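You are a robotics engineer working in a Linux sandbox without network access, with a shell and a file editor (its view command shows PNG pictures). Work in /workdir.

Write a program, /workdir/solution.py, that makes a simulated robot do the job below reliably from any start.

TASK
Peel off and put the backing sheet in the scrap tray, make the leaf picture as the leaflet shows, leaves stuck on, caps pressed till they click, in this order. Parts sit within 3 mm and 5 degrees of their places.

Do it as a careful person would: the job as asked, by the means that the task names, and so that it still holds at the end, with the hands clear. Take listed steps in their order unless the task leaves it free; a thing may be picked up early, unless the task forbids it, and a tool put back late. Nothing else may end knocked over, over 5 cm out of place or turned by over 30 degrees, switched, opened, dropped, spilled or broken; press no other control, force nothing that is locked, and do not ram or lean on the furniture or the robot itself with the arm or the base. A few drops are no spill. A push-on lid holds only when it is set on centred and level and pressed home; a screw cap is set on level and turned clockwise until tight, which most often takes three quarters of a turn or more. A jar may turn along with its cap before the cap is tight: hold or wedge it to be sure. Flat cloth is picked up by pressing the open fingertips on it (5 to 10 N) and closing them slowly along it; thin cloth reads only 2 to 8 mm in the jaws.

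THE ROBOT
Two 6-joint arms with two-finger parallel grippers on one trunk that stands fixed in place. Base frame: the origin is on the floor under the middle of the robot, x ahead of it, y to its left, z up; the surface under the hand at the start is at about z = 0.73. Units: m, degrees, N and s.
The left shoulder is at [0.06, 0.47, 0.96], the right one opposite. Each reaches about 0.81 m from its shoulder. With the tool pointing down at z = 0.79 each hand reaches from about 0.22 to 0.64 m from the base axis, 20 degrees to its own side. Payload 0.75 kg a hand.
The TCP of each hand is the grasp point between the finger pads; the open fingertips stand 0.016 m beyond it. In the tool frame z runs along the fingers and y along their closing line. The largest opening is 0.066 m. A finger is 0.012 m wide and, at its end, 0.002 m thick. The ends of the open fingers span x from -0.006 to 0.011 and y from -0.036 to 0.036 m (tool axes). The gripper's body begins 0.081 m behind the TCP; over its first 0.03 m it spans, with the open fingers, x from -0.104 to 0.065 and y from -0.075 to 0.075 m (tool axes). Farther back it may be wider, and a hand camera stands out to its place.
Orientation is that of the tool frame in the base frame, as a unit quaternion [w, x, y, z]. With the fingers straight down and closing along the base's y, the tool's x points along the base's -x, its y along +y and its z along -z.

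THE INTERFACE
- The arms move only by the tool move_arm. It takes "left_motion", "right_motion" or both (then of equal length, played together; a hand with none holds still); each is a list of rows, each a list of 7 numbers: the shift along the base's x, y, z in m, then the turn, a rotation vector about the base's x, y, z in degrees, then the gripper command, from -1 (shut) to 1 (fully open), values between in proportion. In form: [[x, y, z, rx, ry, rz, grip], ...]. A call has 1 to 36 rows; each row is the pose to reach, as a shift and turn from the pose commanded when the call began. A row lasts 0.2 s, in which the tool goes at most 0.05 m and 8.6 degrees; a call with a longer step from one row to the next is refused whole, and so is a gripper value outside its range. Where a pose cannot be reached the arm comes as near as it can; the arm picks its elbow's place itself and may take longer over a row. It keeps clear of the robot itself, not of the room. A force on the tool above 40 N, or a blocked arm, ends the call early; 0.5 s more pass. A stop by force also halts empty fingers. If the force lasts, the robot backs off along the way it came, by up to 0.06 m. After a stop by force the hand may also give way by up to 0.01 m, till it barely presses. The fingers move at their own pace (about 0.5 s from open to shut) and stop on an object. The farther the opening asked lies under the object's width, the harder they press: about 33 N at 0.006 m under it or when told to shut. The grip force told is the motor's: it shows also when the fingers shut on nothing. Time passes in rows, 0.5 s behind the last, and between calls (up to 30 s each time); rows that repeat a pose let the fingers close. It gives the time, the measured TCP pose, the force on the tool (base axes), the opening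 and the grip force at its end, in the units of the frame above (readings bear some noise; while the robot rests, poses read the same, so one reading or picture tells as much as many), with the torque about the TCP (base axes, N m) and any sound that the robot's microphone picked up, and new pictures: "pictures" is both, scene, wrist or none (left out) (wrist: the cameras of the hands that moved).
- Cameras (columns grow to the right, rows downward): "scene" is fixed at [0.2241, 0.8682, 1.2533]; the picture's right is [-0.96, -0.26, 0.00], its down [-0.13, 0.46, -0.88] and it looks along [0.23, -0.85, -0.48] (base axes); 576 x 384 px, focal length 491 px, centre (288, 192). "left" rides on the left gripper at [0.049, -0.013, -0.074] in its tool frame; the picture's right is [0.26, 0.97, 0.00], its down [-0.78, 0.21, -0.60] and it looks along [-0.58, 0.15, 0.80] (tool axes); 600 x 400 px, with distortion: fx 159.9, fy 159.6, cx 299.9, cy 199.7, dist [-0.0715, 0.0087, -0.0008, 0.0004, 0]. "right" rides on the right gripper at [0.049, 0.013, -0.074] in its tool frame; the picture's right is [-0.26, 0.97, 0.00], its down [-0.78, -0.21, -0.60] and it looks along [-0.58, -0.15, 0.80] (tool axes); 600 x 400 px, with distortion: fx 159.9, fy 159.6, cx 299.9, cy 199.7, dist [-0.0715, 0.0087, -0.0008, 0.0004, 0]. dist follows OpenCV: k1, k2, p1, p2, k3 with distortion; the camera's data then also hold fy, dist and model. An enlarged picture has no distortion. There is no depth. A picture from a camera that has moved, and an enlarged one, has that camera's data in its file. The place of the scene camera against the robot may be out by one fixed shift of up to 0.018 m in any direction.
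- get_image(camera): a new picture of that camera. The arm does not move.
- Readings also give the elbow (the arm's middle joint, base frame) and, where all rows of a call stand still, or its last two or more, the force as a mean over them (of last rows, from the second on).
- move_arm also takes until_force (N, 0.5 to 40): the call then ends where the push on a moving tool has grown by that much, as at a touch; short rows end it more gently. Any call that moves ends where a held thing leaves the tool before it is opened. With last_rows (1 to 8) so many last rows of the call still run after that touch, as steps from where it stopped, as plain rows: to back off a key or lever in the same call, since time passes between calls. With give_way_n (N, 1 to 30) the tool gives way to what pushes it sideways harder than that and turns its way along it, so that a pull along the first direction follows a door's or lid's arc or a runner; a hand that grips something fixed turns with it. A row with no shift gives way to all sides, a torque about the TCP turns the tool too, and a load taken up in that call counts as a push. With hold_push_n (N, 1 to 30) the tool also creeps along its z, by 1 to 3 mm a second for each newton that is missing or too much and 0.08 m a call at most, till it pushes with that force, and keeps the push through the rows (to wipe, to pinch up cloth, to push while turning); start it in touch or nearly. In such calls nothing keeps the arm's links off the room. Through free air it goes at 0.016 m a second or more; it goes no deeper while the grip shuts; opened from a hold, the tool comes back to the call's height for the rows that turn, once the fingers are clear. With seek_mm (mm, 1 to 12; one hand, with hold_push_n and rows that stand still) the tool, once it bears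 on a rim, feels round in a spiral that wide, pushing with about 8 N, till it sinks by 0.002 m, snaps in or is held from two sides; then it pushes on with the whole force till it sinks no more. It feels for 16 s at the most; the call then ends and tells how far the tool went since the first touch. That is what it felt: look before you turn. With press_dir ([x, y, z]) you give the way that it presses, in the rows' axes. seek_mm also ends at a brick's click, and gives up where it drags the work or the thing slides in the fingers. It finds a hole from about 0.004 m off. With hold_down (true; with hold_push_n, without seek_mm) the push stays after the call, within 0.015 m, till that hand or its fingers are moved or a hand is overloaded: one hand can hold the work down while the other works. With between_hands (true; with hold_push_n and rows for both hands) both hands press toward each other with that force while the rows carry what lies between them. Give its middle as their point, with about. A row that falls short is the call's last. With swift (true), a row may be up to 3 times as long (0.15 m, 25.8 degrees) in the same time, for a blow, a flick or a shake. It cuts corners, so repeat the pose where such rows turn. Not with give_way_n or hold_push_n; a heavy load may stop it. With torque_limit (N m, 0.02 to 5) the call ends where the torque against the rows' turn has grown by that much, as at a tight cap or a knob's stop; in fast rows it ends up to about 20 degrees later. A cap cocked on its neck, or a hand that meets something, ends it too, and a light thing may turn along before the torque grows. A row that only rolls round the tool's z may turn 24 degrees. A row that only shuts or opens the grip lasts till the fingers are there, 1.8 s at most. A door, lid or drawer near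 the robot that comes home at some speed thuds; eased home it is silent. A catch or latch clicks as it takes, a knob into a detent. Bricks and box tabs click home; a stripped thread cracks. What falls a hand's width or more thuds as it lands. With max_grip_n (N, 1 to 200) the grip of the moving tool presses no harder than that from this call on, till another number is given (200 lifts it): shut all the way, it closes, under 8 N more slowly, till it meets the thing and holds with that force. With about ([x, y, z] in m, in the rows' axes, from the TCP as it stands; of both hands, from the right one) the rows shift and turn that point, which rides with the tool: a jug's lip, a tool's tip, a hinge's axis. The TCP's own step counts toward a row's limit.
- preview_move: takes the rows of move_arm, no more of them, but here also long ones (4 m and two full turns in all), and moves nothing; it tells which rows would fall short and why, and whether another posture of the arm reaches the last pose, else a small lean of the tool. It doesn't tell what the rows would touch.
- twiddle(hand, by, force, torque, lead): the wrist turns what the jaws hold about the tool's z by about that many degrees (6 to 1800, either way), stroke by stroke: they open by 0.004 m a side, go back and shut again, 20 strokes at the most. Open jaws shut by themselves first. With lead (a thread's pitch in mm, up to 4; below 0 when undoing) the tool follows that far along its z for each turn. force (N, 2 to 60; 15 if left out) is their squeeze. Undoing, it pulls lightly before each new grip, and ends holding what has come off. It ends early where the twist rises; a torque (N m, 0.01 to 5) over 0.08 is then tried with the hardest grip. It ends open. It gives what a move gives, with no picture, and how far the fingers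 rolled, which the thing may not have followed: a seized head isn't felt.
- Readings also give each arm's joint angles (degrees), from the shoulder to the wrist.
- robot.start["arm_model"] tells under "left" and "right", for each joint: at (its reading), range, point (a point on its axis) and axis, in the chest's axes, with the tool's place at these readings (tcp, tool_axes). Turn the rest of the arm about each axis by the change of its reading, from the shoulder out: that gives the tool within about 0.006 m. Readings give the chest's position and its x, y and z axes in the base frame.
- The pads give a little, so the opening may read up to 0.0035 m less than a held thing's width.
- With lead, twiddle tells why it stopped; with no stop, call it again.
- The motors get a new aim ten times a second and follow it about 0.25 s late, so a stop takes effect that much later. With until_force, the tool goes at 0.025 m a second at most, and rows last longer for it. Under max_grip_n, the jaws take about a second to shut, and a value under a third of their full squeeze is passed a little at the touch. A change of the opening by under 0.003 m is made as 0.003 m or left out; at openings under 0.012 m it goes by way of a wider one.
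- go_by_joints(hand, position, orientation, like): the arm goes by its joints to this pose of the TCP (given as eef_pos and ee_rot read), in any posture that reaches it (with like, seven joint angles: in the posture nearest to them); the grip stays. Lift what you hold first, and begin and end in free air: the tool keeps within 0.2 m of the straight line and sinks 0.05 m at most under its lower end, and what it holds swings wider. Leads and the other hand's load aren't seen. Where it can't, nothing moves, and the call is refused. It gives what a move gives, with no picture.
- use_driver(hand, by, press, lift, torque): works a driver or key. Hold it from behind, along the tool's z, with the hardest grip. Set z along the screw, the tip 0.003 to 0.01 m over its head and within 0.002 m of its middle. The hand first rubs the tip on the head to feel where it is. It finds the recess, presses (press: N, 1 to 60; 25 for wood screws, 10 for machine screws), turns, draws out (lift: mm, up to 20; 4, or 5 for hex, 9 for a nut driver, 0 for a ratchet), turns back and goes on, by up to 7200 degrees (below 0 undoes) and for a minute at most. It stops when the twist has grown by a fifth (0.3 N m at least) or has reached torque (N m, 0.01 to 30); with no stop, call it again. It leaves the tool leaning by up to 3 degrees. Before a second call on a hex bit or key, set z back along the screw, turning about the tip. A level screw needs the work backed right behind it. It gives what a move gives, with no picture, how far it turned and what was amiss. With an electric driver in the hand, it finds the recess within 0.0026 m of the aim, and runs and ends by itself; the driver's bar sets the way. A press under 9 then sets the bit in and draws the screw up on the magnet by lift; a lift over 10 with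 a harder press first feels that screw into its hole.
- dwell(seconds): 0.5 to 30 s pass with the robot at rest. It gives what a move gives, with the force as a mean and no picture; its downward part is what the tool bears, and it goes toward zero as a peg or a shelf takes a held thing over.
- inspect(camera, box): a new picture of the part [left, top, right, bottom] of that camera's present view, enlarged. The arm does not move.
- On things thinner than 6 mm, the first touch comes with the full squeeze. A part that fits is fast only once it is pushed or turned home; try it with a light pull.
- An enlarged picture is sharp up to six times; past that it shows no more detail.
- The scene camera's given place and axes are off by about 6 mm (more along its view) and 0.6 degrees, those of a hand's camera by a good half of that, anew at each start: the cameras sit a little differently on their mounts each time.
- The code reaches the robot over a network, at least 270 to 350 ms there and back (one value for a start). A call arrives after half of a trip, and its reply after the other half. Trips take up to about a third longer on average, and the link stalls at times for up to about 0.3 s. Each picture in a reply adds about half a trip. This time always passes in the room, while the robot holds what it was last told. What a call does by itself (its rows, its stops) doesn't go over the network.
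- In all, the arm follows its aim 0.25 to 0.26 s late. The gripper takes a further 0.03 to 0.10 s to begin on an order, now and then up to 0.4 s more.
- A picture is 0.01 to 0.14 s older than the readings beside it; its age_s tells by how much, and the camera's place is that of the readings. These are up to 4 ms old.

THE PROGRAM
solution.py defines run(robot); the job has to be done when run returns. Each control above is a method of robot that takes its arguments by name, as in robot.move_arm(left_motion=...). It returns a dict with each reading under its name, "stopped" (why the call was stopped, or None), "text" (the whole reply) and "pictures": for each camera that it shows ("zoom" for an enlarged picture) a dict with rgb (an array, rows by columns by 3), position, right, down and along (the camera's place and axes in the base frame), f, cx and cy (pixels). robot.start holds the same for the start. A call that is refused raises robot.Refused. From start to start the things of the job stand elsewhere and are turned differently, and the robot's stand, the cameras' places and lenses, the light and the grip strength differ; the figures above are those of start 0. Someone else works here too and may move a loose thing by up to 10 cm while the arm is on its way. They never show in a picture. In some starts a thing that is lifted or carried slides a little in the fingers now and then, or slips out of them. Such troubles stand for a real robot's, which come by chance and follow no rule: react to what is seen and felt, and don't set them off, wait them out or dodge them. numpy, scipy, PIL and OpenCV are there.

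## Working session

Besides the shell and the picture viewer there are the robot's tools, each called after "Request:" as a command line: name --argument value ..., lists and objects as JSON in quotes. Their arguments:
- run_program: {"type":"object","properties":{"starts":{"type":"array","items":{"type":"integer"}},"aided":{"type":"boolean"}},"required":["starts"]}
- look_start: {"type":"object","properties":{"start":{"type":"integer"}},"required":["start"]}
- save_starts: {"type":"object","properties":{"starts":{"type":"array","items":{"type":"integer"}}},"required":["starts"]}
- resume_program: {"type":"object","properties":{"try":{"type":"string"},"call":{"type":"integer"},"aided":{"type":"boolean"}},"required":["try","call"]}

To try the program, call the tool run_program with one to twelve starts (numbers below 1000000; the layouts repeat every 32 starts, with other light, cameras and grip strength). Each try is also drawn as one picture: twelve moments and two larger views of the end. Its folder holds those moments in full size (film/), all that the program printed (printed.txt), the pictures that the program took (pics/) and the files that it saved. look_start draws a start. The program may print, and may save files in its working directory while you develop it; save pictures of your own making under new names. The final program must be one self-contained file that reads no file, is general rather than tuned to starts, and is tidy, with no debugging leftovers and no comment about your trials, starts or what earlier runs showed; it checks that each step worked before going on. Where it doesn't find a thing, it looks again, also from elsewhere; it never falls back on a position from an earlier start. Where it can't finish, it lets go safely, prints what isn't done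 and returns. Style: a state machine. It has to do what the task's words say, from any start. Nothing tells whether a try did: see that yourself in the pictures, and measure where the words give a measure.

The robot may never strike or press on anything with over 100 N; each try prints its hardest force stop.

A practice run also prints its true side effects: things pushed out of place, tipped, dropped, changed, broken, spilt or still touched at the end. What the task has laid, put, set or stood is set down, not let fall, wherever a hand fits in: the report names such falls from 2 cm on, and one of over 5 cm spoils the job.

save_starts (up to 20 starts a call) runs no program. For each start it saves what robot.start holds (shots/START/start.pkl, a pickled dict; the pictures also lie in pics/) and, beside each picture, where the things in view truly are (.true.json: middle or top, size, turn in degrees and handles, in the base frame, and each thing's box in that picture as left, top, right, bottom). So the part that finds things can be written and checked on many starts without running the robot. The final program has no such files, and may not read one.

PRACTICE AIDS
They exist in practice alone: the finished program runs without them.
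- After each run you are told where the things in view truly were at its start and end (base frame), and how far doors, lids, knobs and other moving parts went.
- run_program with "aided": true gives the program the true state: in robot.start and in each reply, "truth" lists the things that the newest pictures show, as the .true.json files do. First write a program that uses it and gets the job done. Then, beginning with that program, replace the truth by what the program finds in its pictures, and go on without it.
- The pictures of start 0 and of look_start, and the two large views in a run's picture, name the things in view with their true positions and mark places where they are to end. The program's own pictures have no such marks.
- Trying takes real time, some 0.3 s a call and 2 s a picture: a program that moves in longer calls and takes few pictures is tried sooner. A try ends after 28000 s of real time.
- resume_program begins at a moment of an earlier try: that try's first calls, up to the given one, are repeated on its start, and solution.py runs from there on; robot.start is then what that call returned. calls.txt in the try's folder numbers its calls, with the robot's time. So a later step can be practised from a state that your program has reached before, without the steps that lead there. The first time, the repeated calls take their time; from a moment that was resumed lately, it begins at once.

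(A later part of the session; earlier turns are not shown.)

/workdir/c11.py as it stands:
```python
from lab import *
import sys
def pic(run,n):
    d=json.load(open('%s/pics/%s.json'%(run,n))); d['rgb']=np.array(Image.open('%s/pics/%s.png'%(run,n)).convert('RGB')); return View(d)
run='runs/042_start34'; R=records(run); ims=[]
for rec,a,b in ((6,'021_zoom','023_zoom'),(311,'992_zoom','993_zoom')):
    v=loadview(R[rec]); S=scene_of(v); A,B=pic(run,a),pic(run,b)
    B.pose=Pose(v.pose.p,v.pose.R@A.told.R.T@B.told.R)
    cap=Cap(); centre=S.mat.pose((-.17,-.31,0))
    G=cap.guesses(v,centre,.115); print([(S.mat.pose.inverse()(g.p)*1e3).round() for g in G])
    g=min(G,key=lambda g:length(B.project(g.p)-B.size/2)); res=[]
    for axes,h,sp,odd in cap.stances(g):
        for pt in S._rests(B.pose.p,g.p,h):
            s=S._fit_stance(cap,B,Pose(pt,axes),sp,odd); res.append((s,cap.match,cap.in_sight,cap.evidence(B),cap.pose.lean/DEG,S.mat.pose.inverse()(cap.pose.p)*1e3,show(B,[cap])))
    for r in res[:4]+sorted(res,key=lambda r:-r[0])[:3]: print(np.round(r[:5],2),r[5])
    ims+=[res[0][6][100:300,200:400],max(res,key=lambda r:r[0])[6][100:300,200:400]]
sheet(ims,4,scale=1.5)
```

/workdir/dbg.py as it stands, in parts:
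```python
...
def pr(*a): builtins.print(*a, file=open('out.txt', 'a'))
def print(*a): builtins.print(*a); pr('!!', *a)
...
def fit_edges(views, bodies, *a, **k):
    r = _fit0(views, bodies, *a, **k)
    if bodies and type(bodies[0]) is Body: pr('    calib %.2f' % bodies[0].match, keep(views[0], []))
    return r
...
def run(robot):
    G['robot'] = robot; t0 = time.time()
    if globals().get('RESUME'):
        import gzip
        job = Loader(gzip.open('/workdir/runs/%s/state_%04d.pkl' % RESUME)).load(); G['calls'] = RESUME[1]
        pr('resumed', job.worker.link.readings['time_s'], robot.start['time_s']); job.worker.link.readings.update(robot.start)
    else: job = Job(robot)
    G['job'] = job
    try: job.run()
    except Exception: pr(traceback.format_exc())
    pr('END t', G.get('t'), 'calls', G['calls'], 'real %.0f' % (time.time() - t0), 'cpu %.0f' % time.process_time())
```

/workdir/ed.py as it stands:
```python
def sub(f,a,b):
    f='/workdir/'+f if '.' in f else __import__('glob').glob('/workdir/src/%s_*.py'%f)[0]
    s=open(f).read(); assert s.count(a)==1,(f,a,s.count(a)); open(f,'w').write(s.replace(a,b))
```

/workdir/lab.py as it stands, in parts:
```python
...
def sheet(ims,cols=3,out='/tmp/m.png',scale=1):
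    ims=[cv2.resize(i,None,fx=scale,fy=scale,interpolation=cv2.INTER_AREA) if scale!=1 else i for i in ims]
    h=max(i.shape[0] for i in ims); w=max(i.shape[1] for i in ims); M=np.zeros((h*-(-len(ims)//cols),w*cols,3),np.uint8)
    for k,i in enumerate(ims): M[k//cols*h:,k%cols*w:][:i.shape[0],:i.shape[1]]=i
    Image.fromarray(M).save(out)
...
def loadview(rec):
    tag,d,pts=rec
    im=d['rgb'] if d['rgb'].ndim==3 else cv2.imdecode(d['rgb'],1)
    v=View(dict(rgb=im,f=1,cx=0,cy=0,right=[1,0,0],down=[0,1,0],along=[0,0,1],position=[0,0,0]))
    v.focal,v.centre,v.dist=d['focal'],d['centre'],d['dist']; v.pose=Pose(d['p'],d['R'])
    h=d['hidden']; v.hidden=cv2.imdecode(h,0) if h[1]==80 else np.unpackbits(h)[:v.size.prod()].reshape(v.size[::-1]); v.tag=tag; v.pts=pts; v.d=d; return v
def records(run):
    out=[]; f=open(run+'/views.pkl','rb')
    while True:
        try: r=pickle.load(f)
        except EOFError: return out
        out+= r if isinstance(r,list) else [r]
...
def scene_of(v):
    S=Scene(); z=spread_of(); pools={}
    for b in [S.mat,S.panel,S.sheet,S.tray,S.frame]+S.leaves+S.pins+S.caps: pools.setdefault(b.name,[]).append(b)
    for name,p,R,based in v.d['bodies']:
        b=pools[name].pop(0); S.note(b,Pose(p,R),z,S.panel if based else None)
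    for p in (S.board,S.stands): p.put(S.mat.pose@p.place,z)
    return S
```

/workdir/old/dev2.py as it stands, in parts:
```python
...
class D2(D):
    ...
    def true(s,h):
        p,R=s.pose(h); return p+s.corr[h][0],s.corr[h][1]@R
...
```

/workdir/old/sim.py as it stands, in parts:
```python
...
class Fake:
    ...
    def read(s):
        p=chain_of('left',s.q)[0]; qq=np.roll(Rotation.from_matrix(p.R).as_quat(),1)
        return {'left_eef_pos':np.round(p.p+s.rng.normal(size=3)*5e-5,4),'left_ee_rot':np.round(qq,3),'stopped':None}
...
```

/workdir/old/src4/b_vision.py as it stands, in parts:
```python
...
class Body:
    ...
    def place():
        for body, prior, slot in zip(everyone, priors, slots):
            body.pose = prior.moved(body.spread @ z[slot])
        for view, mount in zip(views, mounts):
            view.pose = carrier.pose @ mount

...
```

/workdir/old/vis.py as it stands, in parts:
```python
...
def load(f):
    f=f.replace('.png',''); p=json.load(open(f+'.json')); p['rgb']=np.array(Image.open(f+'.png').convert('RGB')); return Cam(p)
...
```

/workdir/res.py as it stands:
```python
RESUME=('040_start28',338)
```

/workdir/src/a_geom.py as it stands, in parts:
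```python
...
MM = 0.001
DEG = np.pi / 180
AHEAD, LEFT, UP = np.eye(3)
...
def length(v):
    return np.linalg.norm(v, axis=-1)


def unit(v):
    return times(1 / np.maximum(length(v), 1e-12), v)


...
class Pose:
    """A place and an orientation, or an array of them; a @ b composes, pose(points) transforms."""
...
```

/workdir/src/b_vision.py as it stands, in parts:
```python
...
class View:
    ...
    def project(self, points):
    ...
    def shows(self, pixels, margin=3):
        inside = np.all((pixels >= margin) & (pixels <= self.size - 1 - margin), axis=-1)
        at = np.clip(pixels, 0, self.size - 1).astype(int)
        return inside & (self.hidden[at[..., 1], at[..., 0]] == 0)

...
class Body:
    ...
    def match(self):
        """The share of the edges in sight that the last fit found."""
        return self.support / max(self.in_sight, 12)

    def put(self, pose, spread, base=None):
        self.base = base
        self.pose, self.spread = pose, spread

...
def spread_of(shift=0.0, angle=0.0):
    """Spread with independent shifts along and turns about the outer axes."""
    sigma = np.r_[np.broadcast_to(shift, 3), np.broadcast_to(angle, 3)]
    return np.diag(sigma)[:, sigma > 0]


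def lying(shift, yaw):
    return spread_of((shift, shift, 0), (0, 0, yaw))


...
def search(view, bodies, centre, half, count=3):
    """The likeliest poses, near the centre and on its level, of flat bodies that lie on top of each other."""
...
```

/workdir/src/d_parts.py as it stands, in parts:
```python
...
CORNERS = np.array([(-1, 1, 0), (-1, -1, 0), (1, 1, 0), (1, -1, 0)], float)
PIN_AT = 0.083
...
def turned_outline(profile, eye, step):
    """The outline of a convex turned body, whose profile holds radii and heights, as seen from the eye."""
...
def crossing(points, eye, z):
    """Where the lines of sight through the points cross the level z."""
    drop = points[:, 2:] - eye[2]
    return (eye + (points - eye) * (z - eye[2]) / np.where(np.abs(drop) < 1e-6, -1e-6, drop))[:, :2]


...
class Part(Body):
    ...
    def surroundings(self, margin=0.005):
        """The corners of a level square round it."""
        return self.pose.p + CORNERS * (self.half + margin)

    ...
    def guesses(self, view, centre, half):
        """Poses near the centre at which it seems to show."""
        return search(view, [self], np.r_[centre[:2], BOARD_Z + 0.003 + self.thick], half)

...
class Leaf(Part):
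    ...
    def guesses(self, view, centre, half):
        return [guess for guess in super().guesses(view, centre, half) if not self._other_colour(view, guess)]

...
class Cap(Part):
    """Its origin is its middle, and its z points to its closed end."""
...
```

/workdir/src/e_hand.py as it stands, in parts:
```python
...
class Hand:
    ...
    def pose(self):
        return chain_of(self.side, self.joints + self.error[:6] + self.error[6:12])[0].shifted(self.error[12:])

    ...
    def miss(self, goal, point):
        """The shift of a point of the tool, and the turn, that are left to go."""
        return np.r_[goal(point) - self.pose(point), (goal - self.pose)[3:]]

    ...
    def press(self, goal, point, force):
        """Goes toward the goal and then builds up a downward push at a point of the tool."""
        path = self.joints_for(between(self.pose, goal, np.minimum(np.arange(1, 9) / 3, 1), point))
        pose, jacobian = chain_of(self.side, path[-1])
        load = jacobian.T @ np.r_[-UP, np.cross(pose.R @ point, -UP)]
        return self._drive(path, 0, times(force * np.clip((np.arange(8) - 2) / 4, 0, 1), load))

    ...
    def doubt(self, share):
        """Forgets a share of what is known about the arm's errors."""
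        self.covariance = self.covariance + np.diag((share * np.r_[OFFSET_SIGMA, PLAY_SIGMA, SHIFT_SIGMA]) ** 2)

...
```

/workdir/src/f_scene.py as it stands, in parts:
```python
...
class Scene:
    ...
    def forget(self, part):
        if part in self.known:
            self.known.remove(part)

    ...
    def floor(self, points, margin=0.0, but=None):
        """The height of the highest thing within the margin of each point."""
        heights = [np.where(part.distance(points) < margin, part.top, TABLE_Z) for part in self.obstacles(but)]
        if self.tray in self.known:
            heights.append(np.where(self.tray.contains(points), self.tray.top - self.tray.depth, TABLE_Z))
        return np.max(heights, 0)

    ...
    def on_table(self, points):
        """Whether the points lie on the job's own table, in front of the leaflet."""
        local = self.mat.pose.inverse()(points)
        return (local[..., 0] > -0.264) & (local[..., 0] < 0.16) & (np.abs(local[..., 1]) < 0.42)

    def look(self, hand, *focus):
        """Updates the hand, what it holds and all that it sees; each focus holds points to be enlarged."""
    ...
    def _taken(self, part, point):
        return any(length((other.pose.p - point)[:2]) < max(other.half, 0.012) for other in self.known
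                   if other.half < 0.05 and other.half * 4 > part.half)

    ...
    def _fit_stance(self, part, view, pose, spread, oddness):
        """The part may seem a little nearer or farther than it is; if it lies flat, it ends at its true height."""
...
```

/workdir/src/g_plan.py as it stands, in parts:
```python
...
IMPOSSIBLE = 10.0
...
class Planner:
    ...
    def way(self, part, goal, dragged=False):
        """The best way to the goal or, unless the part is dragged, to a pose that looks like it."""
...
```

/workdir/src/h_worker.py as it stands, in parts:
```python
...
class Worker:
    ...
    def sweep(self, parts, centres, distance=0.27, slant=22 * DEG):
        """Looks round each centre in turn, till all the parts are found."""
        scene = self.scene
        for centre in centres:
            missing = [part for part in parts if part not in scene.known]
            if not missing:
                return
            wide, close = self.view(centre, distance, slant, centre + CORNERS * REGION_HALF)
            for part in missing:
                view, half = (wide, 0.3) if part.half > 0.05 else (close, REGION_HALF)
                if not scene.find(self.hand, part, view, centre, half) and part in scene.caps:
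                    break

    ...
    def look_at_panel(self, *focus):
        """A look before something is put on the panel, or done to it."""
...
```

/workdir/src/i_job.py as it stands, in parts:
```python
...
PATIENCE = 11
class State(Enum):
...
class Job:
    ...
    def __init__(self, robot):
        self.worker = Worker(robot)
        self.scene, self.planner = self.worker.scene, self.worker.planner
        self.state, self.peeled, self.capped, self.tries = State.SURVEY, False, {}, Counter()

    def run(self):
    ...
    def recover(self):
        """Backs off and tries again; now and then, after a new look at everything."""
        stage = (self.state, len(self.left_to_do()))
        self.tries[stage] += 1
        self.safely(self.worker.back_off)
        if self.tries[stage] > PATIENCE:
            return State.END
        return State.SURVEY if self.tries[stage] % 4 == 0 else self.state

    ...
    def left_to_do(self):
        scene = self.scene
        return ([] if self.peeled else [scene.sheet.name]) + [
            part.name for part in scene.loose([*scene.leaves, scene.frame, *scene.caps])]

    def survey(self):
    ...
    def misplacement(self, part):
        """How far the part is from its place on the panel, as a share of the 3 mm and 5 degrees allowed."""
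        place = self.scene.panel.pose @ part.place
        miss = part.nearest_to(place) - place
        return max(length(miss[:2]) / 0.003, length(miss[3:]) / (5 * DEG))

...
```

View /tmp/m.png

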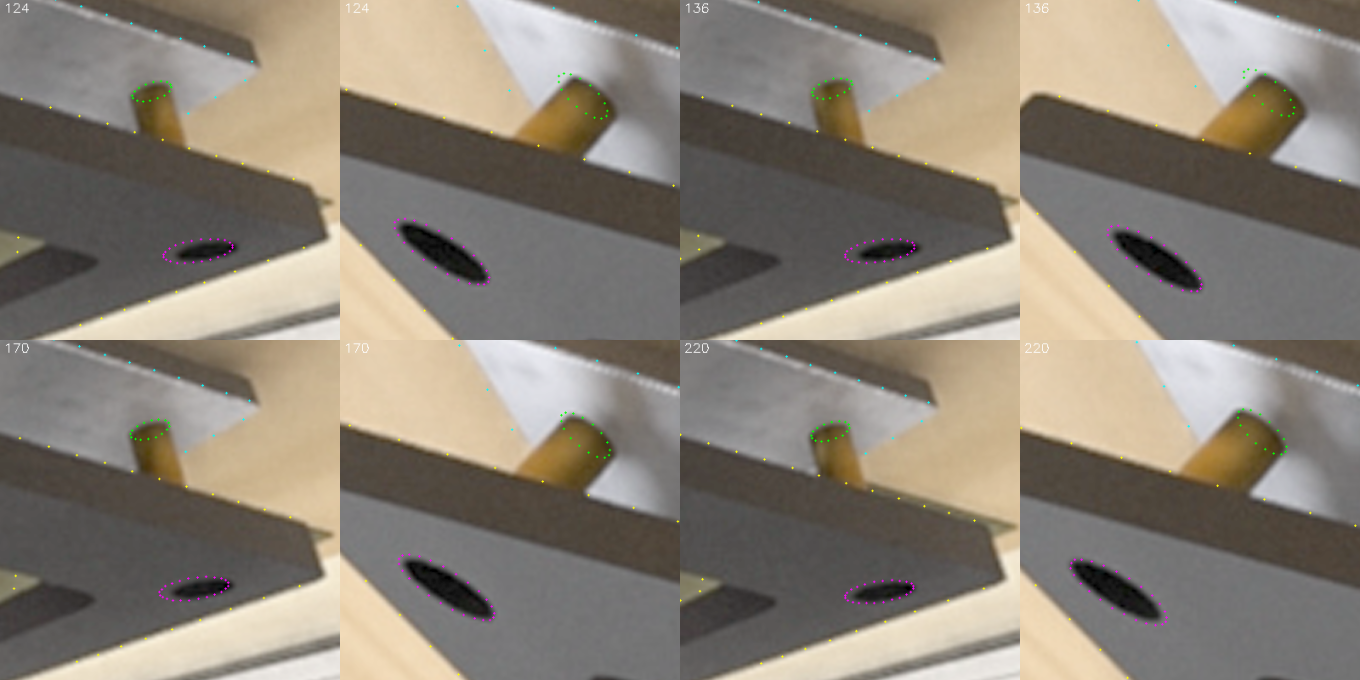

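```bash
cd /workdir; cp -r src old/src_ctx8; cat ed.py; python - <<'E'
from ed import sub
# A: cap guesses
sub('d', """        shape = gaussian_filter(np.clip(depth / 0.14 - 0.5, 0, 1), 5.5)
""", """        scale = np.maximum(0.14, 0.5 * maximum_filter(gaussian_filter(depth, 2.0), 31))
        shape = gaussian_filter(np.clip(depth / scale - 0.5, 0, 1), 5.5)
""")
# B: find
sub('f', """            if not self.on_table(guess.p) or self._taken(part, guess.p):""", """            if not self.on_table(guess.p) or self._taken(part, eye, guess.p):""")
sub('f', """            trials = [partial(self._fit_stance, part, close, Pose(point, axes), spread, oddness)
""", """            trials = [partial(self._fit_stance, part, close, Pose(point, axes), height, spread, oddness)
""")
sub('f', """    def _taken(self, part, point):
        return any(length((other.pose.p - point)[:2]) < max(other.half, 0.012) for other in self.known
                   if other.half < 0.05 and other.half * 4 > part.half)
""", """    def _taken(self, part, eye, point):
        \"\"\"Whether another small part is known to lie on the line of sight to the point.\"\"\"
        return any(length(crossing(point[None], eye, other.pose.p[2]) - other.pose.p[:2]) < max(other.half, 0.012)
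                   for other in self.known if other.half < 0.05 and other.half * 4 > part.half)
""")
sub('f', """    def _fit_stance(self, part, view, pose, spread, oddness):
        \"\"\"The part may seem a little nearer or farther than it is; if it lies flat, it ends at its true height.\"\"\"
""", """    def _fit_stance(self, part, view, pose, height, spread, oddness):
        \"\"\"The part may seem a little nearer or farther than it is; if it lies flat, it ends at its true height.

        It scores less where it would reach into something higher, or overhang an edge.\"\"\"
""")
sub('f', """spread * 0.3)
        return score
""", """spread * 0.3)
        rise = self.floor(part.pose.p + CORNERS * 0.004) - (pose.p[2] - height)
        return score - np.mean(0.4 * (rise > 0.002) + 0.1 * (rise < -0.002))
""")
# C
sub('h', """        if way.cost >= IMPOSSIBLE:
            raise""", """        if way.cost >= IMPOSSIBLE:
            self.scene.doubt(part)
            raise""")
sub('h', """                scene.forget(part if part.base is None else None)
""", """                scene.doubt(part)
""")
sub('f', """    def loose(self, parts):""", """    def doubt(self, part):
        \"\"\"Has a loose part looked for anew; one on the panel is found with the panel.\"\"\"
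        if part.base is None:
            self.forget(part)

    def loose(self, parts):""")
# E
sub('d', """    profile = MM * np.array([(2.3, -7.0), (2.3, -1.0), (1.3, 0.0)])
""", """    profile = MM * np.array([(2.3, -15.0), (2.3, -1.0), (1.3, 0.0)])
""")
sub('d', """        edges = turned_outline(self.profile, eye, 0.0005)
        return edges[edges.points[:, 2] > -0.004]
""", """        \"\"\"Its top, and its foot, which shows till the frame is on.\"\"\"
        edges = turned_outline(self.profile, eye, 0.0005)
        return edges[(edges.points[:, 2] > -0.004) | (np.abs(edges.points[:, 2] + 0.011) < 0.0035)]
""")
sub('d', """    def alike(self, pose):
        \"\"\"The poses""", """    def close_ups(self, eye):
        \"\"\"The sets of points to be enlarged while it is held over its place.\"\"\"
        return [self.surroundings(0.006)]

    def alike(self, pose):
        \"\"\"The poses""")
sub('d', """    def gripped(self, hold):
        square =""", """    def close_ups(self, eye):
        holes = sorted(self.pose(CORNERS * PIN_AT), key=lambda hole: length(hole - eye))
        box = np.vstack([CORNERS * 0.014, CORNERS * 0.014 - UP * 0.027])
        return [*super().close_ups(eye), holes[0] + box, holes[1] + box]

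    def gripped(self, hold):
        square =""")
sub('d', """Pose(UP * thick), 0.022, spread_of(0.001, 1 * DEG), 0.56
    play = lying(0.001, 0.4 * DEG)
""", """Pose(UP * thick), 0.022, lying(0.001, 0.4 * DEG), 0.56
    slack = spread_of((0.001, 0.0003, 0.001), (0.5 * DEG, 1 * DEG, 0.5 * DEG))
""")
sub('d', """    place, gap, slack, least_match = Pose(UP * thick)""", """    place, gap, play, least_match = Pose(UP * thick)""")
sub('h', """        focus = (hand.pose @ hand.hold).p + CORNERS * (hand.held.half + 0.006)
        views = self.look_at_panel(focus) if target.base else self.scene.look(hand, focus)
""", """        hand.held.pose = hand.pose @ hand.hold
        focus = hand.held.close_ups(hand.pose(hand.mount.pose.p))
        views = self.look_at_panel(*focus) if target.base else self.scene.look(hand, *focus)
""")
sub('f', """            part.put(hand.pose @ hand.hold, axes @ part.slack * factor)
            fit_edges(views[-1:], [part])
""", """            part.put(hand.pose @ part.gripped(hand.hold), axes @ part.slack * factor)
            fit_edges(views[1:] or views, [part])
""")
E
sed -i 's/_fit_stance(cap,\([A-Za-z]*\),Pose(pt,axes),sp,odd)/_fit_stance(cap,\1,Pose(pt,axes),h,sp,odd)/' c8.py c11.py; python c11.py; grep -n "_fit_stance\|_taken" *.py | grep -v solution
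```

```text
def sub(f,a,b):
    f='/workdir/'+f if '.' in f else __import__('glob').glob('/workdir/src/%s_*.py'%f)[0]
    s=open(f).read(); assert s.count(a)==1,(f,a,s.count(a)); open(f,'w').write(s.replace(a,b))
[array([-272., -269.,    2.]), array([ -90., -369.,    2.]), array([-182., -329.,    2.])]
[ 0.88  0.88 53.    0.    0.  ] [ -86.28 -370.48   -4.  ]
[  0.46   0.81  51.    -0.31 180.  ] [ -87.65 -370.3    -4.  ]
[ 0.2   0.49 53.   -0.21 90.  ] [ -87.16 -370.52   -2.5 ]
[-0.05  0.3  50.   -0.27 90.  ] [ -87.48 -368.74   -2.5 ]
[ 0.88  0.88 53.    0.    0.  ] [ -86.28 -370.48   -4.  ]
[  0.46   0.81  51.    -0.31 180.  ] [ -87.65 -370.3    -4.  ]
[ 0.41  0.49 53.    0.   90.  ] [ -89.02 -370.43   -2.5 ]
[array([-271., -263.,    2.]), array([ -92., -369.,    2.])]
[ 0.88  0.88 52.    0.    0.  ] [ -87.9 -370.6   -4. ]
[  0.48   0.82  53.    -0.31 180.  ] [ -89.43 -370.36   -4.  ]
[ 0.28  0.59 53.   -0.23 90.  ] [ -88.93 -370.57   -2.5 ]
[-0.12  0.26 50.   -0.31 90.  ] [ -88.82 -370.83   -2.5 ]
[ 0.88  0.88 52.    0.    0.  ] [ -87.9 -370.6   -4. ]
[ 0.61  0.74 51.    0.   17.92] [ -90.94 -370.09   -0.58]
[ 0.51  0.59 53.    0.   90.  ] [ -90.89 -370.41   -2.5 ]
c11.py:14:            s=S._fit_stance(cap,B,Pose(pt,axes),h,sp,odd); res.append((s,cap.match,cap.in_sight,cap.evidence(B),cap.pose.lean/DEG,S.mat.pose.inverse()(cap.pose.p)*1e3,show(B,[cap])))
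c8.py:24:                s=S._fit_stance(cap,v,Pose(pt,axes),h,sp,odd); res.append((s,cap.match,cap.evidence(v),cap.pose.R[:,2],cap.pose.lean/DEG))
```

```bash
cd /workdir; cat > c14.py <<'E'
from lab import *
import sys,re,multiprocessing as mp
def truth(layout):
    T=json.load(open('shots/%d/pics/000_scene.true.json'%layout))['things']
    for c in ('left','right'): T+=json.load(open('shots/%d/pics/000_%s.true.json'%(layout,c)))['things']
    P=np.array([t['centre'] for t in T if t['name']=='foil panel'][0]); P[2]=.74
    return np.unique([np.array(t['centre'])-P for t in T if t['name']=='corner cap'],axis=0)
def work(run):
    R=records(run); L=open(run+'/out.txt').read().split('PEEL')[0].split('\n'); caps=truth(int(run.split('start')[1])%32); out=[]
    for a,b in zip(L,L[1:]):
        m=re.match(r'\s+look (\d+)',a)
        if not m: continue
        v=loadview(R[int(m.group(1))]); S=scene_of(v)
        for c in caps:
            p=S.mat.pose(c)
            if not v.shows(v.project(p),12) or v.focal[0]<200: continue
            G=Cap().guesses(v,p,.1)
            d=min([length(np.cross(unit(g.p-v.pose.p),p-v.pose.p)) for g in G]+[.099])
            out.append((d*1e3,len(G),run[5:],int(m.group(1)),(c*1e3).round()))
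    return out
runs=[r for a in sys.argv[1:] for r in sorted(glob.glob('runs/%s*'%a)) if glob.glob(r+'/views.pkl') and 'resumed' not in open(r+'/out.txt').read(20)]
with mp.Pool(2) as P: O=sum(P.map(work,runs),[])
d=np.array([o[0] for o in O]); print(len(d),np.percentile(d,[50,80,90,95]),np.mean([o[1] for o in O]))
for o in sorted(O,key=lambda o:-o[0])[:12]: print(o)
E
python c14.py 039 040 041 042
```

```text
146 [0.94 1.47 1.74 2.01] 2.5342465753424657
(np.float64(3.509806084807306), 1, '040_start6', 4, array([-249.,   92.,   -3.]))
(np.float64(2.666548969617715), 2, '040_start25', 8, array([-146.,  261.,    5.]))
(np.float64(2.5612126405151847), 2, '039_start25', 8, array([-146.,  261.,    5.]))
(np.float64(2.2305899634028115), 2, '042_start54', 4, array([-145., -341.,    5.]))
(np.float64(2.2124358869379117), 1, '039_start1', 11, array([-228.,  -59.,    5.]))
(np.float64(2.0680480355529673), 2, '042_start47', 6, array([-233., -145.,    5.]))
(np.float64(2.0471670799673074), 1, '042_start29', 11, array([-202.,  340.,    5.]))
(np.float64(2.0421973616569837), 1, '039_start28', 11, array([-231.,  337.,    5.]))
(np.float64(1.9073918105829442), 3, '042_start40', 4, array([-230.,   34.,    5.]))
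(np.float64(1.8734807470704318), 2, '039_start12', 13, array([-250.,  175.,   -4.]))
(np.float64(1.8594907876733777), 3, '042_start34', 6, array([ -87., -371.,   -4.]))
(np.float64(1.8101590772492846), 2, '040_start15', 6, array([-233., -145.,    5.]))
```

```bash
cd /workdir; python - <<'E'
from ed import sub
sub('i', """        if self.tries[stage] > PATIENCE:
            return State.END
""", """        if self.tries[stage] > PATIENCE:
            return State.CENTRE if self.scene.frame.base and self.state is not State.CENTRE else State.END
""")
sub('i', """        return ([] if self.peeled else [scene.sheet.name]) + [
            part.name for part in scene.loose([*scene.leaves, scene.frame, *scene.caps])]
""", """        parts = [scene.sheet] * (not self.peeled) + scene.loose([*scene.leaves, scene.frame, *scene.caps])
        return [part.name for part in parts] + self.faults
""")
sub('i', """        self.state, self.peeled, self.capped, self.tries = State.SURVEY, False, {}, Counter()
""", """        self.state, self.tries = State.SURVEY, Counter()
        self.peeled, self.capped, self.faults = False, {}, []
""")
sub('i', """        scene = self.scene
        for part in (*scene.leaves, scene.frame):
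            if self.misplacement(part) > 1:
                print(f"The {part.name} is off its place.")
        return State.END
""", """        \"\"\"Measures the finished picture; what lies under the pressed caps can only be reported.\"\"\"
        self.worker.look_at_panel(self.scene.panel.surroundings())
        self.faults = [f"{part.name} at its place" for part in (*self.scene.leaves, self.scene.frame)
                       if self.misplacement(part) > 1]
        return State.END
""")
sub('i', """            return State.CENTRE if self.scene.frame.base and self.state is not State.CENTRE else State.END
""", """            tidy_up = self.scene.frame.base and self.state not in (State.CENTRE, State.CHECK)
            return State.CENTRE if tidy_up else State.END
""")
sub('dbg.py', "pr('resumed'", "job.faults = []; pr('resumed'")
E
cat build.sh; ls runs/042_start45/state_*; echo "RESUME=('042_start45',375)" > res.py; ./build.sh res.py dbg.py
```

```text
#!/bin/bash
cd /workdir; python - "$@" <<'P'
import sys,glob
parts=[open(f).read().strip('\n') for f in sorted(glob.glob('src/[a-y]_*.py'))+sys.argv[1:]]
open('solution.py','w').write('\n\n\n'.join(parts)+'\n')
P
python -m py_compile solution.py
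runs/042_start45/state_0039.pkl
runs/042_start45/state_0095.pkl
runs/042_start45/state_0139.pkl
runs/042_start45/state_0190.pkl
runs/042_start45/state_0234.pkl
runs/042_start45/state_0333.pkl
runs/042_start45/state_0375.pkl
runs/042_start45/state_0649.pkl
runs/042_start45/state_0900.pkl
runs/042_start45/state_0957.pkl
runs/042_start45/state_0998.pkl
runs/042_start45/state_1063.pkl
runs/042_start45/state_1124.pkl
runs/042_start45/state_1204.pkl
runs/042_start45/state_1283.pkl
runs/042_start45/state_1308.pkl
runs/042_start45/state_1336.pkl
runs/042_start45/state_1362.pkl
```

Request:
resume_program --try "042_start45" --call 375

```text
start 45: the program ran to its end; ended at 1229 s after 459 calls; force stops 0; side effects: none; picture: runs/043_start45/film.png
truly, at the start (base frame, m): backing sheet middle [0.56, -0.028, 0.761], turned -90.0 degrees; scrap tray top [0.56, -0.273, 0.743], turned -90.0 degrees; inked leaf middle [0.39, 0.017, 0.75], turned -102.0 degrees; inked leaf middle [0.39, 0.107, 0.75], turned -75.0 degrees; inked leaf middle [0.39, -0.163, 0.75], turned -82.0 degrees; inked leaf middle [0.39, -0.073, 0.75], turned -110.0 degrees; window frame middle [0.56, 0.222, 0.743], turned -88.0 degrees; corner cap middle [0.315, 0.179, 0.736], turned -173.0 degrees; corner cap middle [0.388, 0.278, 0.745], turned 101.0 degrees; corner cap middle [0.431, -0.362, 0.745], turned -77.0 degrees; corner cap middle [0.335, -0.308, 0.745], turned 135.0 degrees; picture work board middle [0.5, -0.028, 0.738], turned -90.0 degrees; foil panel middle [0.56, -0.028, 0.751], turned -90.0 degrees; scrap tray middle [0.56, -0.273, 0.749], turned -90.0 degrees
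truly, at the end (base frame, m): backing sheet middle [0.559, -0.274, 0.758], turned -90.0 degrees; scrap tray top [0.56, -0.273, 0.743], turned -90.0 degrees; inked leaf middle [0.601, 0.012, 0.749], turned -66.0 degrees; inked leaf middle [0.601, -0.069, 0.749], turned -115.0 degrees; inked leaf middle [0.518, 0.011, 0.749], turned -50.0 degrees; inked leaf middle [0.52, -0.069, 0.749], turned -125.0 degrees; window frame middle [0.56, -0.028, 0.75], turned -90.0 degrees; corner cap middle [0.478, 0.055, 0.76], turned 149.0 degrees; corner cap middle [0.644, 0.054, 0.76], turned -8.0 degrees; corner cap middle [0.643, -0.112, 0.76], turned -7.0 degrees; corner cap middle [0.477, -0.111, 0.76], turned 150.0 degrees; scrap tray middle [0.56, -0.273, 0.749], turned -90.0 degrees
Setback: the cap doesn't click
Setback: the cap isn't where it was
The leaf picture is finished.
```

```bash
cd /workdir; grep -v -E "nudge|start \[|nofind" runs/043_start45/out.txt | cut -c1-210 | head -120
```

```text
resumed 567.5 568.1
LAY_FRAME c375 tNone 
  REACH_FOR c375 tNone frame left cost 0.62 tilt 30>30 head -87>-88 to [-40.  36.  14.] y-89 l0
      look 1 l [-0.1  0.7 -0.6  0.4  0.   0. ] mat0.77/44 pan0.69/54 fra0.73/424 scr0.52/40 bac0.10/34 red0.33/32 
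    find frame 0.73/218 [ -0. 250.   7.] y2 l0 0.1s
      look 3 l [-0.2 -0.4  0.2  0.1  0.3  0.3] mat0.73/58 pan0.70/73 scr0.61/39 bac0.27/40 red0.25/44 gre0.34/32 fra0.67/293 
      look 5 l [ 0.6 -0.  -0.1  0.  -0.1  0.1] mat0.84/50 pan0.68/68 scr0.40/36 red0.21/44 gre0.23/31 fra0.65/272 
    picked gap 0.011 [ 0.7 -0.  -0.3  0.   0.  -0. ]
      look 9 l [ 1.1  0.5  0.5  0.2 -0.1 -0. ] pan0.73/169 pin0.78/28 pin0.63/29 ora0.25/39 fra0.71/163 H[-0.1 -0.1 -0.4  0.1  0.  -0. ]
      SLOW settle
      look 13 l [ 0.4  0.1 -0.4  0.  -0.   0.1] pan0.79/148 pin0.67/9 pin0.66/8 ora0.28/50 fra0.70/165 H[-0.2 -0.  -0.5 -0.  -0.1 -0.1]
    sink 8 [ 0.6  0.2 17.6  0.2  0.1  0.1] [-0.7 -0.3  1.1 -0.2  0.4  0. ]
      look 15 l [-0.2 -0.   0.1 -0.2 -0.  -0.2] mat0.74/140 scr0.71/153 bac0.46/60 red0.55/138 gre0.31/85 ora0.61/137 pur0.25/50 fra0.78/138 
PRESS_CAP c427 t637.6 
  REACH_FOR c427 t637.6 cap right cost 0.00 tilt 0>0 head 30>42 to [-121.  -48.   20.] y41 l0
      look 17 r [-0.1 -0.3  0.1  0.1 -0.1 -0.3] cap0.80/76 scr0.89/48 bac0.95/30 
    find cap 0.84/52 [-226. -280.    5.] y-1 l0 0.3s
      look 19 r [ 0.2 -0.   0.   0.  -0.1 -0.1] scr0.77/48 bac0.96/29 cap0.82/85 
      look 21 r [-0.5 -0.5 -0.1 -0.   0.1 -0.1] scr0.81/51 bac0.94/29 cap0.82/83 
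    picked gap 0.0138 [-0.3 -0.   0.2  0.   0.1  0.3]
      look 23 r [0.8 0.4 0.8 0.2 0.3 0.5] mat0.90/39 pin0.43/19 scr0.68/70 bac0.88/70 cap0.81/10 H[-0.2 -0.2 -0.3 -0.   0.5  0. ]
      look 25 r [-0.   0.  -0.1 -0.   0.   0.1] mat0.94/34 scr0.68/67 bac0.89/65 cap0.94/14 H[ 0.2 -0.  -0.9 -0.   2.1  0. ]
    sink 10 [-0.5 -0.1 10.8 -0.9  2.  -0.3] [ 0.1  0.7  1.1 -0.3  0.9  0.1]
   REPLY 467 697.0 ['heard: snap']
     press 18 [-0.3  0.5 -0.4  0.1 -0.3  0.1] [7.0, 7.1, 9.6]
      look 27 r [-0.4  0.2 -0.9  0.2 -0.   0.1] mat0.97/51 scr0.70/70 bac0.88/69 gre0.42/29 pur0.79/35 fra0.83/38 cap0.59/50 
PRESS_CAP c472 t703.1 
  REACH_FOR c472 t703.1 cap left cost 0.28 tilt 12>12 head 0>-38 to [-123.  118.   20.] y-39 l0
      look 29 l [ 1.4 -2.   0.8 -0.1 -0.3  0.3] cap0.65/76 
    find cap 0.76/53 [-245.  207.   -4.] y-1 l0 0.5s
      look 31 l [ 0.2 -0.2 -0.1  0.1 -0.  -0.1] cap0.66/81 
      look 33 l [-0.   0.4 -0.3 -0.1  0.3 -0.1] cap0.63/85 
    picked gap 0.014 [ 0.5 -0.  -0.6  0.1 -0.3  0.3]
      look 35 l [ 0.4 -0.3  0.3  0.1 -0.1 -0.1] pin0.61/20 cap0.81/11 H[-0.3  0.3 -0.4  0.   0.5 -0. ]
      look 37 l [-0.6 -0.9  0.9 -0.2  0.1 -0.1] cap0.92/20 H[ 0.4 -0.  -1.2  0.  -1.8 -0. ]
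      look 39 l [-0.2  0.4  0.5  0.2  0.1 -0. ] cap0.94/19 H[ 0.4 -0.  -1.2  0.  -1.8 -0. ]
      look 41 l [-0.3  0.2  0.1  0.   0.1 -0.2] cap0.93/19 H[ 0.4 -0.  -1.2  0.  -1.8 -0. ]
    sink 9 [-0.2  0.2 12.  -0.4 -0.4  0. ] [ 1.2 -0.7  2.2 -0.8 -0.6 -0.1]
   REPLY 524 775.1 ['heard: snap']
     press 18 [-0.4 -0.1 -1.3  0.1 -0.1 -0.5] [-2.6, 3.0, 20.8]
      look 43 l [-0.2 -0.1  0.3 -0.   0.1 -0.1] ora0.40/45 fra0.87/38 cap0.51/47 
PRESS_CAP c529 t780.6 
  REACH_FOR c529 t780.6 cap left cost 0.43 tilt 36>36 head 60>-48 to [ 44. 119.  20.] y-49 l0
      look 45 l [ 0.5 -0.4  0.5 -0.3 -0.1 -0.2] cap0.62/85 
    find cap 0.77/54 [-172.  306.    5.] y-1 l0 0.5s
      look 47 l [-0.2  0.2 -0.3  0.1  0.2  0. ] cap0.57/82 
      look 49 l [ 0.1 -0.3  0.1 -0.  -0.   0. ] cap0.56/84 
    picked gap 0.014 [ 0.   0.   0.4 -0.2 -0.4 -0.3]
      look 51 l [-0.5 -0.8 -0.1 -0.1  0.1 -0.5] pin0.52/22 scr0.69/50 red0.52/79 gre0.21/27 pur0.10/39 fra0.68/59 cap0.95/15 H[-0.4  0.2 -0.5  0.   2.  -0. ]
      look 53 l [-0.4  0.  -0.3 -0.   0.2 -0.1] pin0.42/13 scr0.64/44 bac0.38/32 red0.42/83 ora0.21/26 pur0.09/38 fra0.61/57 cap0.76/23 H[ 0.3 -0.  -1.5  0.  -0.2 -0. ]
      look 55 l [ 0.8 -0.6  0.7 -0.1 -0.1 -0.1] pin0.54/23 scr0.68/46 bac0.43/33 red0.42/78 pur0.10/38 fra0.64/56 cap0.80/23 H[ 0.1 -0.  -1.6  0.  -0.2 -0. ]
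      SLOW settle
      look 57 l [-0.1  0.6 -0.1  0.   0.   0.1] pin0.47/22 scr0.69/44 bac0.35/26 red0.46/71 pur0.10/39 fra0.63/54 cap0.79/24 H[ 0.2 -0.  -1.6  0.  -0.2 -0. ]
    sink 8 [ 0.3  0.1 12.2  0.1 -0.3 -0.3] [ 1.8 -0.7  7.2 -0.  -0.2  0.2]
      look 59 l [ 0.1 -0.4  0.2 -0.1  0.1 -0.2] pin0.44/16 scr0.72/46 bac0.41/32 red0.45/76 pur0.12/36 fra0.65/53 cap0.69/23 H[ 0.2 -0.  -1.6  0.  -0.3 -0. ]
    sink 11 [-0.2 -0.6 11.2 -0.1 -0.2  0.2] [ 1.1 -0.8  1.5 -0.1 -0.3  0.1]
   REPLY 605 886.5 ['heard: snap']
     press 18 [ 0.8  0.9 -1.7 -0.2  0.2  0.3] [-1.0, 1.6, 21.0]
      look 61 l [ 1.  -0.1  1.1 -0.2 -0.4  0.2] mat0.84/53 scr0.81/35 red0.54/92 gre0.26/46 pur0.15/49 fra0.64/65 cap0.53/54 
PRESS_CAP c610 t892.2 
  REACH_FOR c610 t892.2 cap right cost 0.54 tilt 36>36 head -70>41 to [ 46. -49.  20.] y40 l0
      look 63 r [ 0.5 -0.2  0.6 -0.   0.  -0.2] cap0.67/81 scr0.75/62 bac0.45/55 
    find cap 0.78/54 [-130. -334.    5.] y-1 l0 0.5s
      look 65 r [-0.2 -0.2 -0.5 -0.   0.1 -0. ] scr0.65/31 bac0.61/41 cap0.69/84 
      look 67 r [ 0.1 -0.3 -0.  -0.   0.   0. ] scr0.64/29 cap0.70/83 
    picked gap 0.014 [ 0.7  0.  -0.4 -0.2 -0.7 -0.3]
      look 69 r [-0.2  2.2  1.3  0.  -0.   0.2] mat0.94/48 pin0.38/21 red0.21/51 gre0.26/86 fra0.80/43 cap0.92/16 H[-0.2 -0.  -0.1 -0.   0.4  0. ]
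      SLOW settle
      look 71 r [ 0.2  0.2  0.4 -0.1 -0.   0.1] mat0.93/45 pin0.52/12 scr0.61/26 red0.18/40 gre0.37/79 fra0.80/51 cap0.83/22 H[ 0.1  0.1 -1.  -0.   0.1  0. ]
    sink 8 [-0.4  0.1 11.7  0.3 -0.4 -0. ] [ 1.8  0.8  7.9  0.4 -1.3 -0.1]
      look 73 r [0.  0.1 0.1 0.1 0.1 0. ] mat0.90/44 pin0.41/9 scr0.59/26 red0.14/36 gre0.36/80 fra0.85/73 cap0.81/21 H[ 0.   0.  -1.  -0.  -0.1  0. ]
    sink 4 [-0.1 -0.3 10.4 -0.   0.1  0.2] [ 1.4  1.6 10.5  0.5 -0.4  0.3]
      look 75 r [ 0.2 -0.   0.1 -0.  -0.  -0.1] mat0.93/45 pin0.33/8 scr0.61/29 red0.20/36 gre0.43/77 ora0.25/26 fra0.81/76 cap0.83/22 H[ 0.1  0.  -1.  -0.  -0.3  0. ]
    sink 10 [ 0.3  0.  11.3 -0.2  0.7  0. ] [ 0.6  0.4  4.3 -0.2  0.6  0.3]
     press 18 [-0.8 -3.  -4.1 -0.2  0.1 -0.2] [2.8, -0.3, 18.8]
     press 26 [-4.7 -2.4 -4.  -0.3  0.7  0.2] [4.6, 3.6, 14.2]
     press 33 [-2.7 -1.4 -5.1  0.1  0.3 -0.4] [13.0, 8.1, 33.8]
!! Setback: the cap doesn't click
  BACK_OFF c691 t1007.7 
PRESS_CAP c699 t1023.1 
      look 77 r [ 0.1 -0.2  0.2 -0.  -0.1 -0. ] mat0.96/38 scr0.89/169 bac0.60/145 ora0.37/37 pur0.45/37 fra0.66/50 
    find cap 0.91/52 [-127. -343.    5.] y-1 l0 2.9s
  REACH_FOR c706 t1030.2 cap right cost 0.55 tilt 36>36 head -70>41 to [ 47. -48.  20.] y40 l0
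      look 79 r [ 0.2 -0.8  0.  -0.2  0.2 -0.1] scr0.81/63 bac0.36/51 cap0.04/84 
!! Setback: the cap isn't where it was
  BACK_OFF c711 t1043.8 
PRESS_CAP c712 t1047.2 
      look 81 r [ 0.1  0.3  0.4  0.1 -0.1 -0.1] mat0.97/38 scr0.89/178 bac0.62/147 ora0.38/39 pur0.44/38 fra0.67/52 
    find cap 0.89/52 [-153. -295.    5.] y-1 l0 3.6s
  REACH_FOR c720 t1054.5 cap right cost 0.56 tilt 36>36 head -60>41 to [ 47. -48.  20.] y40 l0
      look 83 r [-1.  -0.2 -0.4  0.   0.1 -0. ] scr0.69/52 bac0.55/34 cap0.74/84 
    find cap 0.76/54 [-153. -295.    5.] y-1 l0 0.4s
      look 85 r [-0.8 -0.6  0.  -0.   0.1 -0.3] scr0.54/42 cap0.65/84 
      look 87 r [-0.4 -0.1 -0.3 -0.1  0.2  0. ] scr0.52/33 cap0.68/84 
    picked gap 0.014 [ 0.9  0.   0.1 -0.1  0.2 -0.1]
      look 89 r [ 0.8  0.5  1.2  0.1 -0.2  0. ] mat0.96/49 pin0.39/22 red0.19/53 gre0.41/87 fra0.50/41 cap0.94/18 H[ 0.1 -0.  -0.   0.   0.  -0. ]
      look 91 r [ 0.2  0.1  0.4 -0.1  0.1 -0. ] mat0.95/45 pin0.49/14 scr0.54/26 red0.18/43 gre0.42/75 fra0.74/50 cap0.81/24 H[ 0.4  0.  -0.7  0.  -0.6 -0. ]
    sink 12 [ 0.3  0.2 11.9 -0.1 -0.4 -0.1] [ 1.9  1.6  1.7  0.6 -1.  -0.1]
   REPLY 763 1119.9 ['heard: snap']
     press 18 [ 1.2  0.9 -0.4  0.3 -0.6  0.1] [5.6, 3.8, 20.0]
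      look 93 r [ 0.5  0.5  0.3  0.2 -0.3 -0. ] mat0.90/66 red0.24/53 gre0.48/88 fra0.85/74 cap0.51/51 
PRESS_CAP c768 t1125.6 
CENTRE_PANEL c768 t1125.6 
      look 95 r [-1.6  0.2  0.9 -0.3  0.4  0.1] mat0.95/181 scr0.79/84 bac0.98/55 red0.45/128 gre0.73/170 ora0.49/163 pur0.42/167 fra0.96/164 
  REACH_FOR c772 t1132.7 frame right cost 0.86 tilt 36>36 head 1>1 to [ 1. -0. 14.] y0 l0
      look 97 r [-0.6 -0.5 -0.9 -0.   0.3 -0.1] mat0.83/91 scr0.50/127 bac0.54/40 gre0.44/28 ora0.64/155 pur0.44/132 fra0.77/120 cap0.70/47 cap0.76/54 
      look 99 r [-0.1  0.2  0.1  0.1  0.1 -0.2] scr0.51/72 gre0.16/38 ora0.36/113 pur0.28/79 fra0.82/86 cap0.75/31 
      look 101 r [-0.1  0.1  1.7 -0.2  0.1 -0.2] scr0.53/67 gre0.06/39 ora0.24/45 pur0.36/41 fra0.54/84 cap0.55/31 
      before fingers 0 believed [-36.9  33.2   0.    0.    0.   -0.1] hand [456.1   4.  765.3] 
      after fingers [ 0.  -0.2  0.3 -0.1 -0.1 -0. ] 0.011 
      SLOW settle
      before fingers 0.022 believed [ 1.1 -1.3  0.   0.   0.  -0.2] hand [494.  -29.8 765.4] 
      after fingers [ 0.1 -0.3  0.1 -0.   0.   0.1] 0.0221 
      look 102 r [-0.2 -0.2 -0.3 -0.1  0.3  0.2] mat0.89/69 scr0.65/102 bac0.69/84 red0.37/34 gre0.56/32 ora0.74/81 pur0.64/66 fra0.86/79 
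  SLID [ 1.1 -0.9  0.   0.   0.   0.5] 
CENTRE_PANEL c805 t1179.5 
      look 104 r [-0.  -0.   0.8 -0.1 -0.1  0.2] mat0.92/216 scr0.74/86 bac0.97/53 red0.50/110 gre0.68/148 ora0.69/162 pur0.62/168 fra0.95/172 
  REACH_FOR c809 t1185.8 frame right cost 0.76 tilt 36>36 head 1>1 to [ 1. -1. 14.] y-0 l0
      look 106 r [ 0.7 -0.3  1.  -0.2  0.2 -0. ] mat0.88/85 scr0.34/132 bac0.72/78 gre0.42/33 ora0.70/153 pur0.51/141 fra0.80/137 cap0.73/44 cap0.72/59 
      look 108 r [ 0.3  1.6  1.6  0.3  0.  -0. ] mat0.98/54 scr0.46/59 bac0.49/26 gre0.14/36 ora0.45/110 pur0.31/89 fra0.82/83 cap0.76/30 
```

```bash
cd /workdir; cat > c15.py <<'E'
import re,glob,sys,numpy as np
ok=[];bad=[];blocked=[];fr=[];n=[]
for f in sorted(g for a in sys.argv[1:] for g in glob.glob('runs/%s*/out.txt'%a)):
    L=[l for l in open(f).read().split('\n') if re.search('sink|snap|PRESS_CAP|LAY_FRAME|press |REACH_FOR|Setback',l)]; st=None;k=0
    for a,b in zip(L,L[1:]):
        if a.startswith(('PRESS','LAY_F')): st=a[0];k=0
        if 'REACH' in a: head=re.search(r'tilt.*head \S+',a).group(0)
        if a.strip().startswith('sink'):
            k+=1; h=float(a.split('] [')[1].split()[2])
            if st=='L': fr.append(h)
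            elif 'snap' in b: ok.append(h); n.append((k,head))
            elif 'press' in b: bad.append((h,f[5:-8]))
            else: blocked.append(h)
print('ok',sorted(ok));print('no snap at first',bad);print('blocked',sorted(blocked));print('frame',sorted(fr)); print(np.bincount([k for k,_ in n])); print([x for x in n if x[0]>2])
E
python c15.py 039 040 041 042 043
```

```text
ok [0.7, 0.8, 0.8, 0.8, 0.8, 0.9, 0.9, 1.0, 1.0, 1.0, 1.0, 1.0, 1.0, 1.0, 1.0, 1.1, 1.1, 1.1, 1.1, 1.1, 1.1, 1.1, 1.1, 1.1, 1.1, 1.1, 1.2, 1.2, 1.2, 1.2, 1.2, 1.2, 1.2, 1.2, 1.2, 1.2, 1.2, 1.2, 1.2, 1.2, 1.3, 1.4, 1.4, 1.4, 1.4, 1.4, 1.4, 1.5, 1.5, 1.5, 1.5, 1.5, 1.5, 1.5, 1.6, 1.6, 1.6, 1.6, 1.7, 1.7, 1.7, 1.8, 1.8, 1.8, 1.8, 1.8, 1.8, 1.8, 1.8, 1.9, 1.9, 2.0, 2.0, 2.1, 2.2, 2.2, 2.3, 2.4, 2.4, 2.4, 2.6, 2.6]
no snap at first [(1.2, '039_start28'), (0.9, '042_start40'), (1.1, '042_start54'), (4.3, '043_start45')]
blocked [-1.2, 0.5, 0.6, 1.8, 4.9, 5.1, 6.0, 6.1, 6.1, 6.2, 6.2, 6.2, 6.2, 6.3, 6.3, 6.3, 6.4, 6.5, 6.5, 6.5, 6.5, 6.5, 6.6, 6.6, 6.6, 6.6, 6.7, 6.7, 6.7, 6.7, 6.7, 6.7, 6.7, 6.7, 6.7, 6.7, 6.8, 6.8, 6.8, 6.8, 6.8, 6.8, 6.8, 6.8, 6.8, 6.8, 6.8, 6.8, 6.8, 6.8, 6.8, 6.8, 6.9, 6.9, 6.9, 6.9, 6.9, 6.9, 6.9, 6.9, 6.9, 6.9, 6.9, 6.9, 6.9, 6.9, 6.9, 6.9, 6.9, 6.9, 7.0, 7.0, 7.0, 7.0, 7.0, 7.0, 7.0, 7.0, 7.0, 7.0, 7.0, 7.0, 7.0, 7.0, 7.0, 7.0, 7.0, 7.0, 7.0, 7.0, 7.0, 7.0, 7.1, 7.1, 7.1, 7.1, 7.1, 7.1, 7.1, 7.1, 7.1, 7.1, 7.1, 7.1, 7.1, 7.1, 7.1, 7.1, 7.1, 7.1, 7.1, 7.1, 7.1, 7.1, 7.1, 7.1, 7.1, 7.1, 7.1, 7.1, 7.2, 7.2, 7.2, 7.2, 7.2, 7.2, 7.2, 7.2, 7.2, 7.2, 7.2, 7.2, 7.2, 7.2, 7.2, 7.3, 7.3, 7.3, 7.3, 7.3, 7.3, 7.3, 7.3, 7.3, 7.3, 7.3, 7.3, 7.3, 7.3, 7.3, 7.3, 7.3, 7.3, 7.3, 7.3, 7.4, 7.4, 7.4, 7.4, 7.4, 7.4, 7.4, 7.4, 7.4, 7.4, 7.4, 7.5, 7.5, 7.6, 7.6, 7.6, 7.6, 7.6, 7.7, 7.8, 7.8, 7.8,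 7.8, 7.8, 7.9, 7.9, 7.9, 7.9, 8.0, 8.0, 8.0, 8.2, 8.3, 8.4, 8.4, 8.5, 8.5, 8.7, 8.7, 8.8, 8.9, 9.0, 9.2, 9.3, 9.3, 9.3, 9.4, 9.4, 9.5, 9.5, 9.7, 9.7, 9.8, 9.8, 9.9, 10.1, 10.5, 12.4]
frame [0.1, 0.2, 0.3, 0.4, 0.4, 0.5, 0.5, 0.6, 0.6, 0.6, 0.7, 0.7, 0.8, 0.8, 0.9, 0.9, 0.9, 1.0, 1.0, 1.0, 1.1, 1.1, 1.6, 13.6, 14.0, 14.1, 14.1, 14.1, 14.2, 14.2, 14.2, 14.3, 14.3, 14.4, 14.4, 14.4, 14.5, 14.6, 14.8, 14.9, 15.2, 15.3, 15.3]
[ 0 56 13 10  2  0  1]
[(3, 'tilt 36>36 head -40>-30'), (4, 'tilt -18>-18 head -30>-31'), (3, 'tilt 42>42 head 50>-52'), (4, 'tilt 18>18 head -20>-28'), (3, 'tilt 0>0 head -40>-54'), (3, 'tilt 30>30 head 20>-40'), (3, 'tilt 0>0 head -10>-39'), (3, 'tilt 0>0 head -30>-53'), (3, 'tilt 0>0 head 0>-39'), (3, 'tilt 30>30 head -30>-14'), (6, 'tilt 36>36 head -50>45'), (3, 'tilt 36>36 head 40>-59'), (3, 'tilt 0>0 head -30>-39')]
```

```bash
cd /workdir; python - <<'E'
from ed import sub
sub('h', "            if height < depth - 0.0023:\n", "            if height < 0.0033:\n")
sub('i', """            if worker.link.clicks == clicks:
                hand.press(""", """            if worker.link.clicks == clicks and hand.miss(seated, hand.hold.p)[2] < 0.0027:
                hand.press(""")
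E
./build.sh dbg.py
```

```text
(no output)
```

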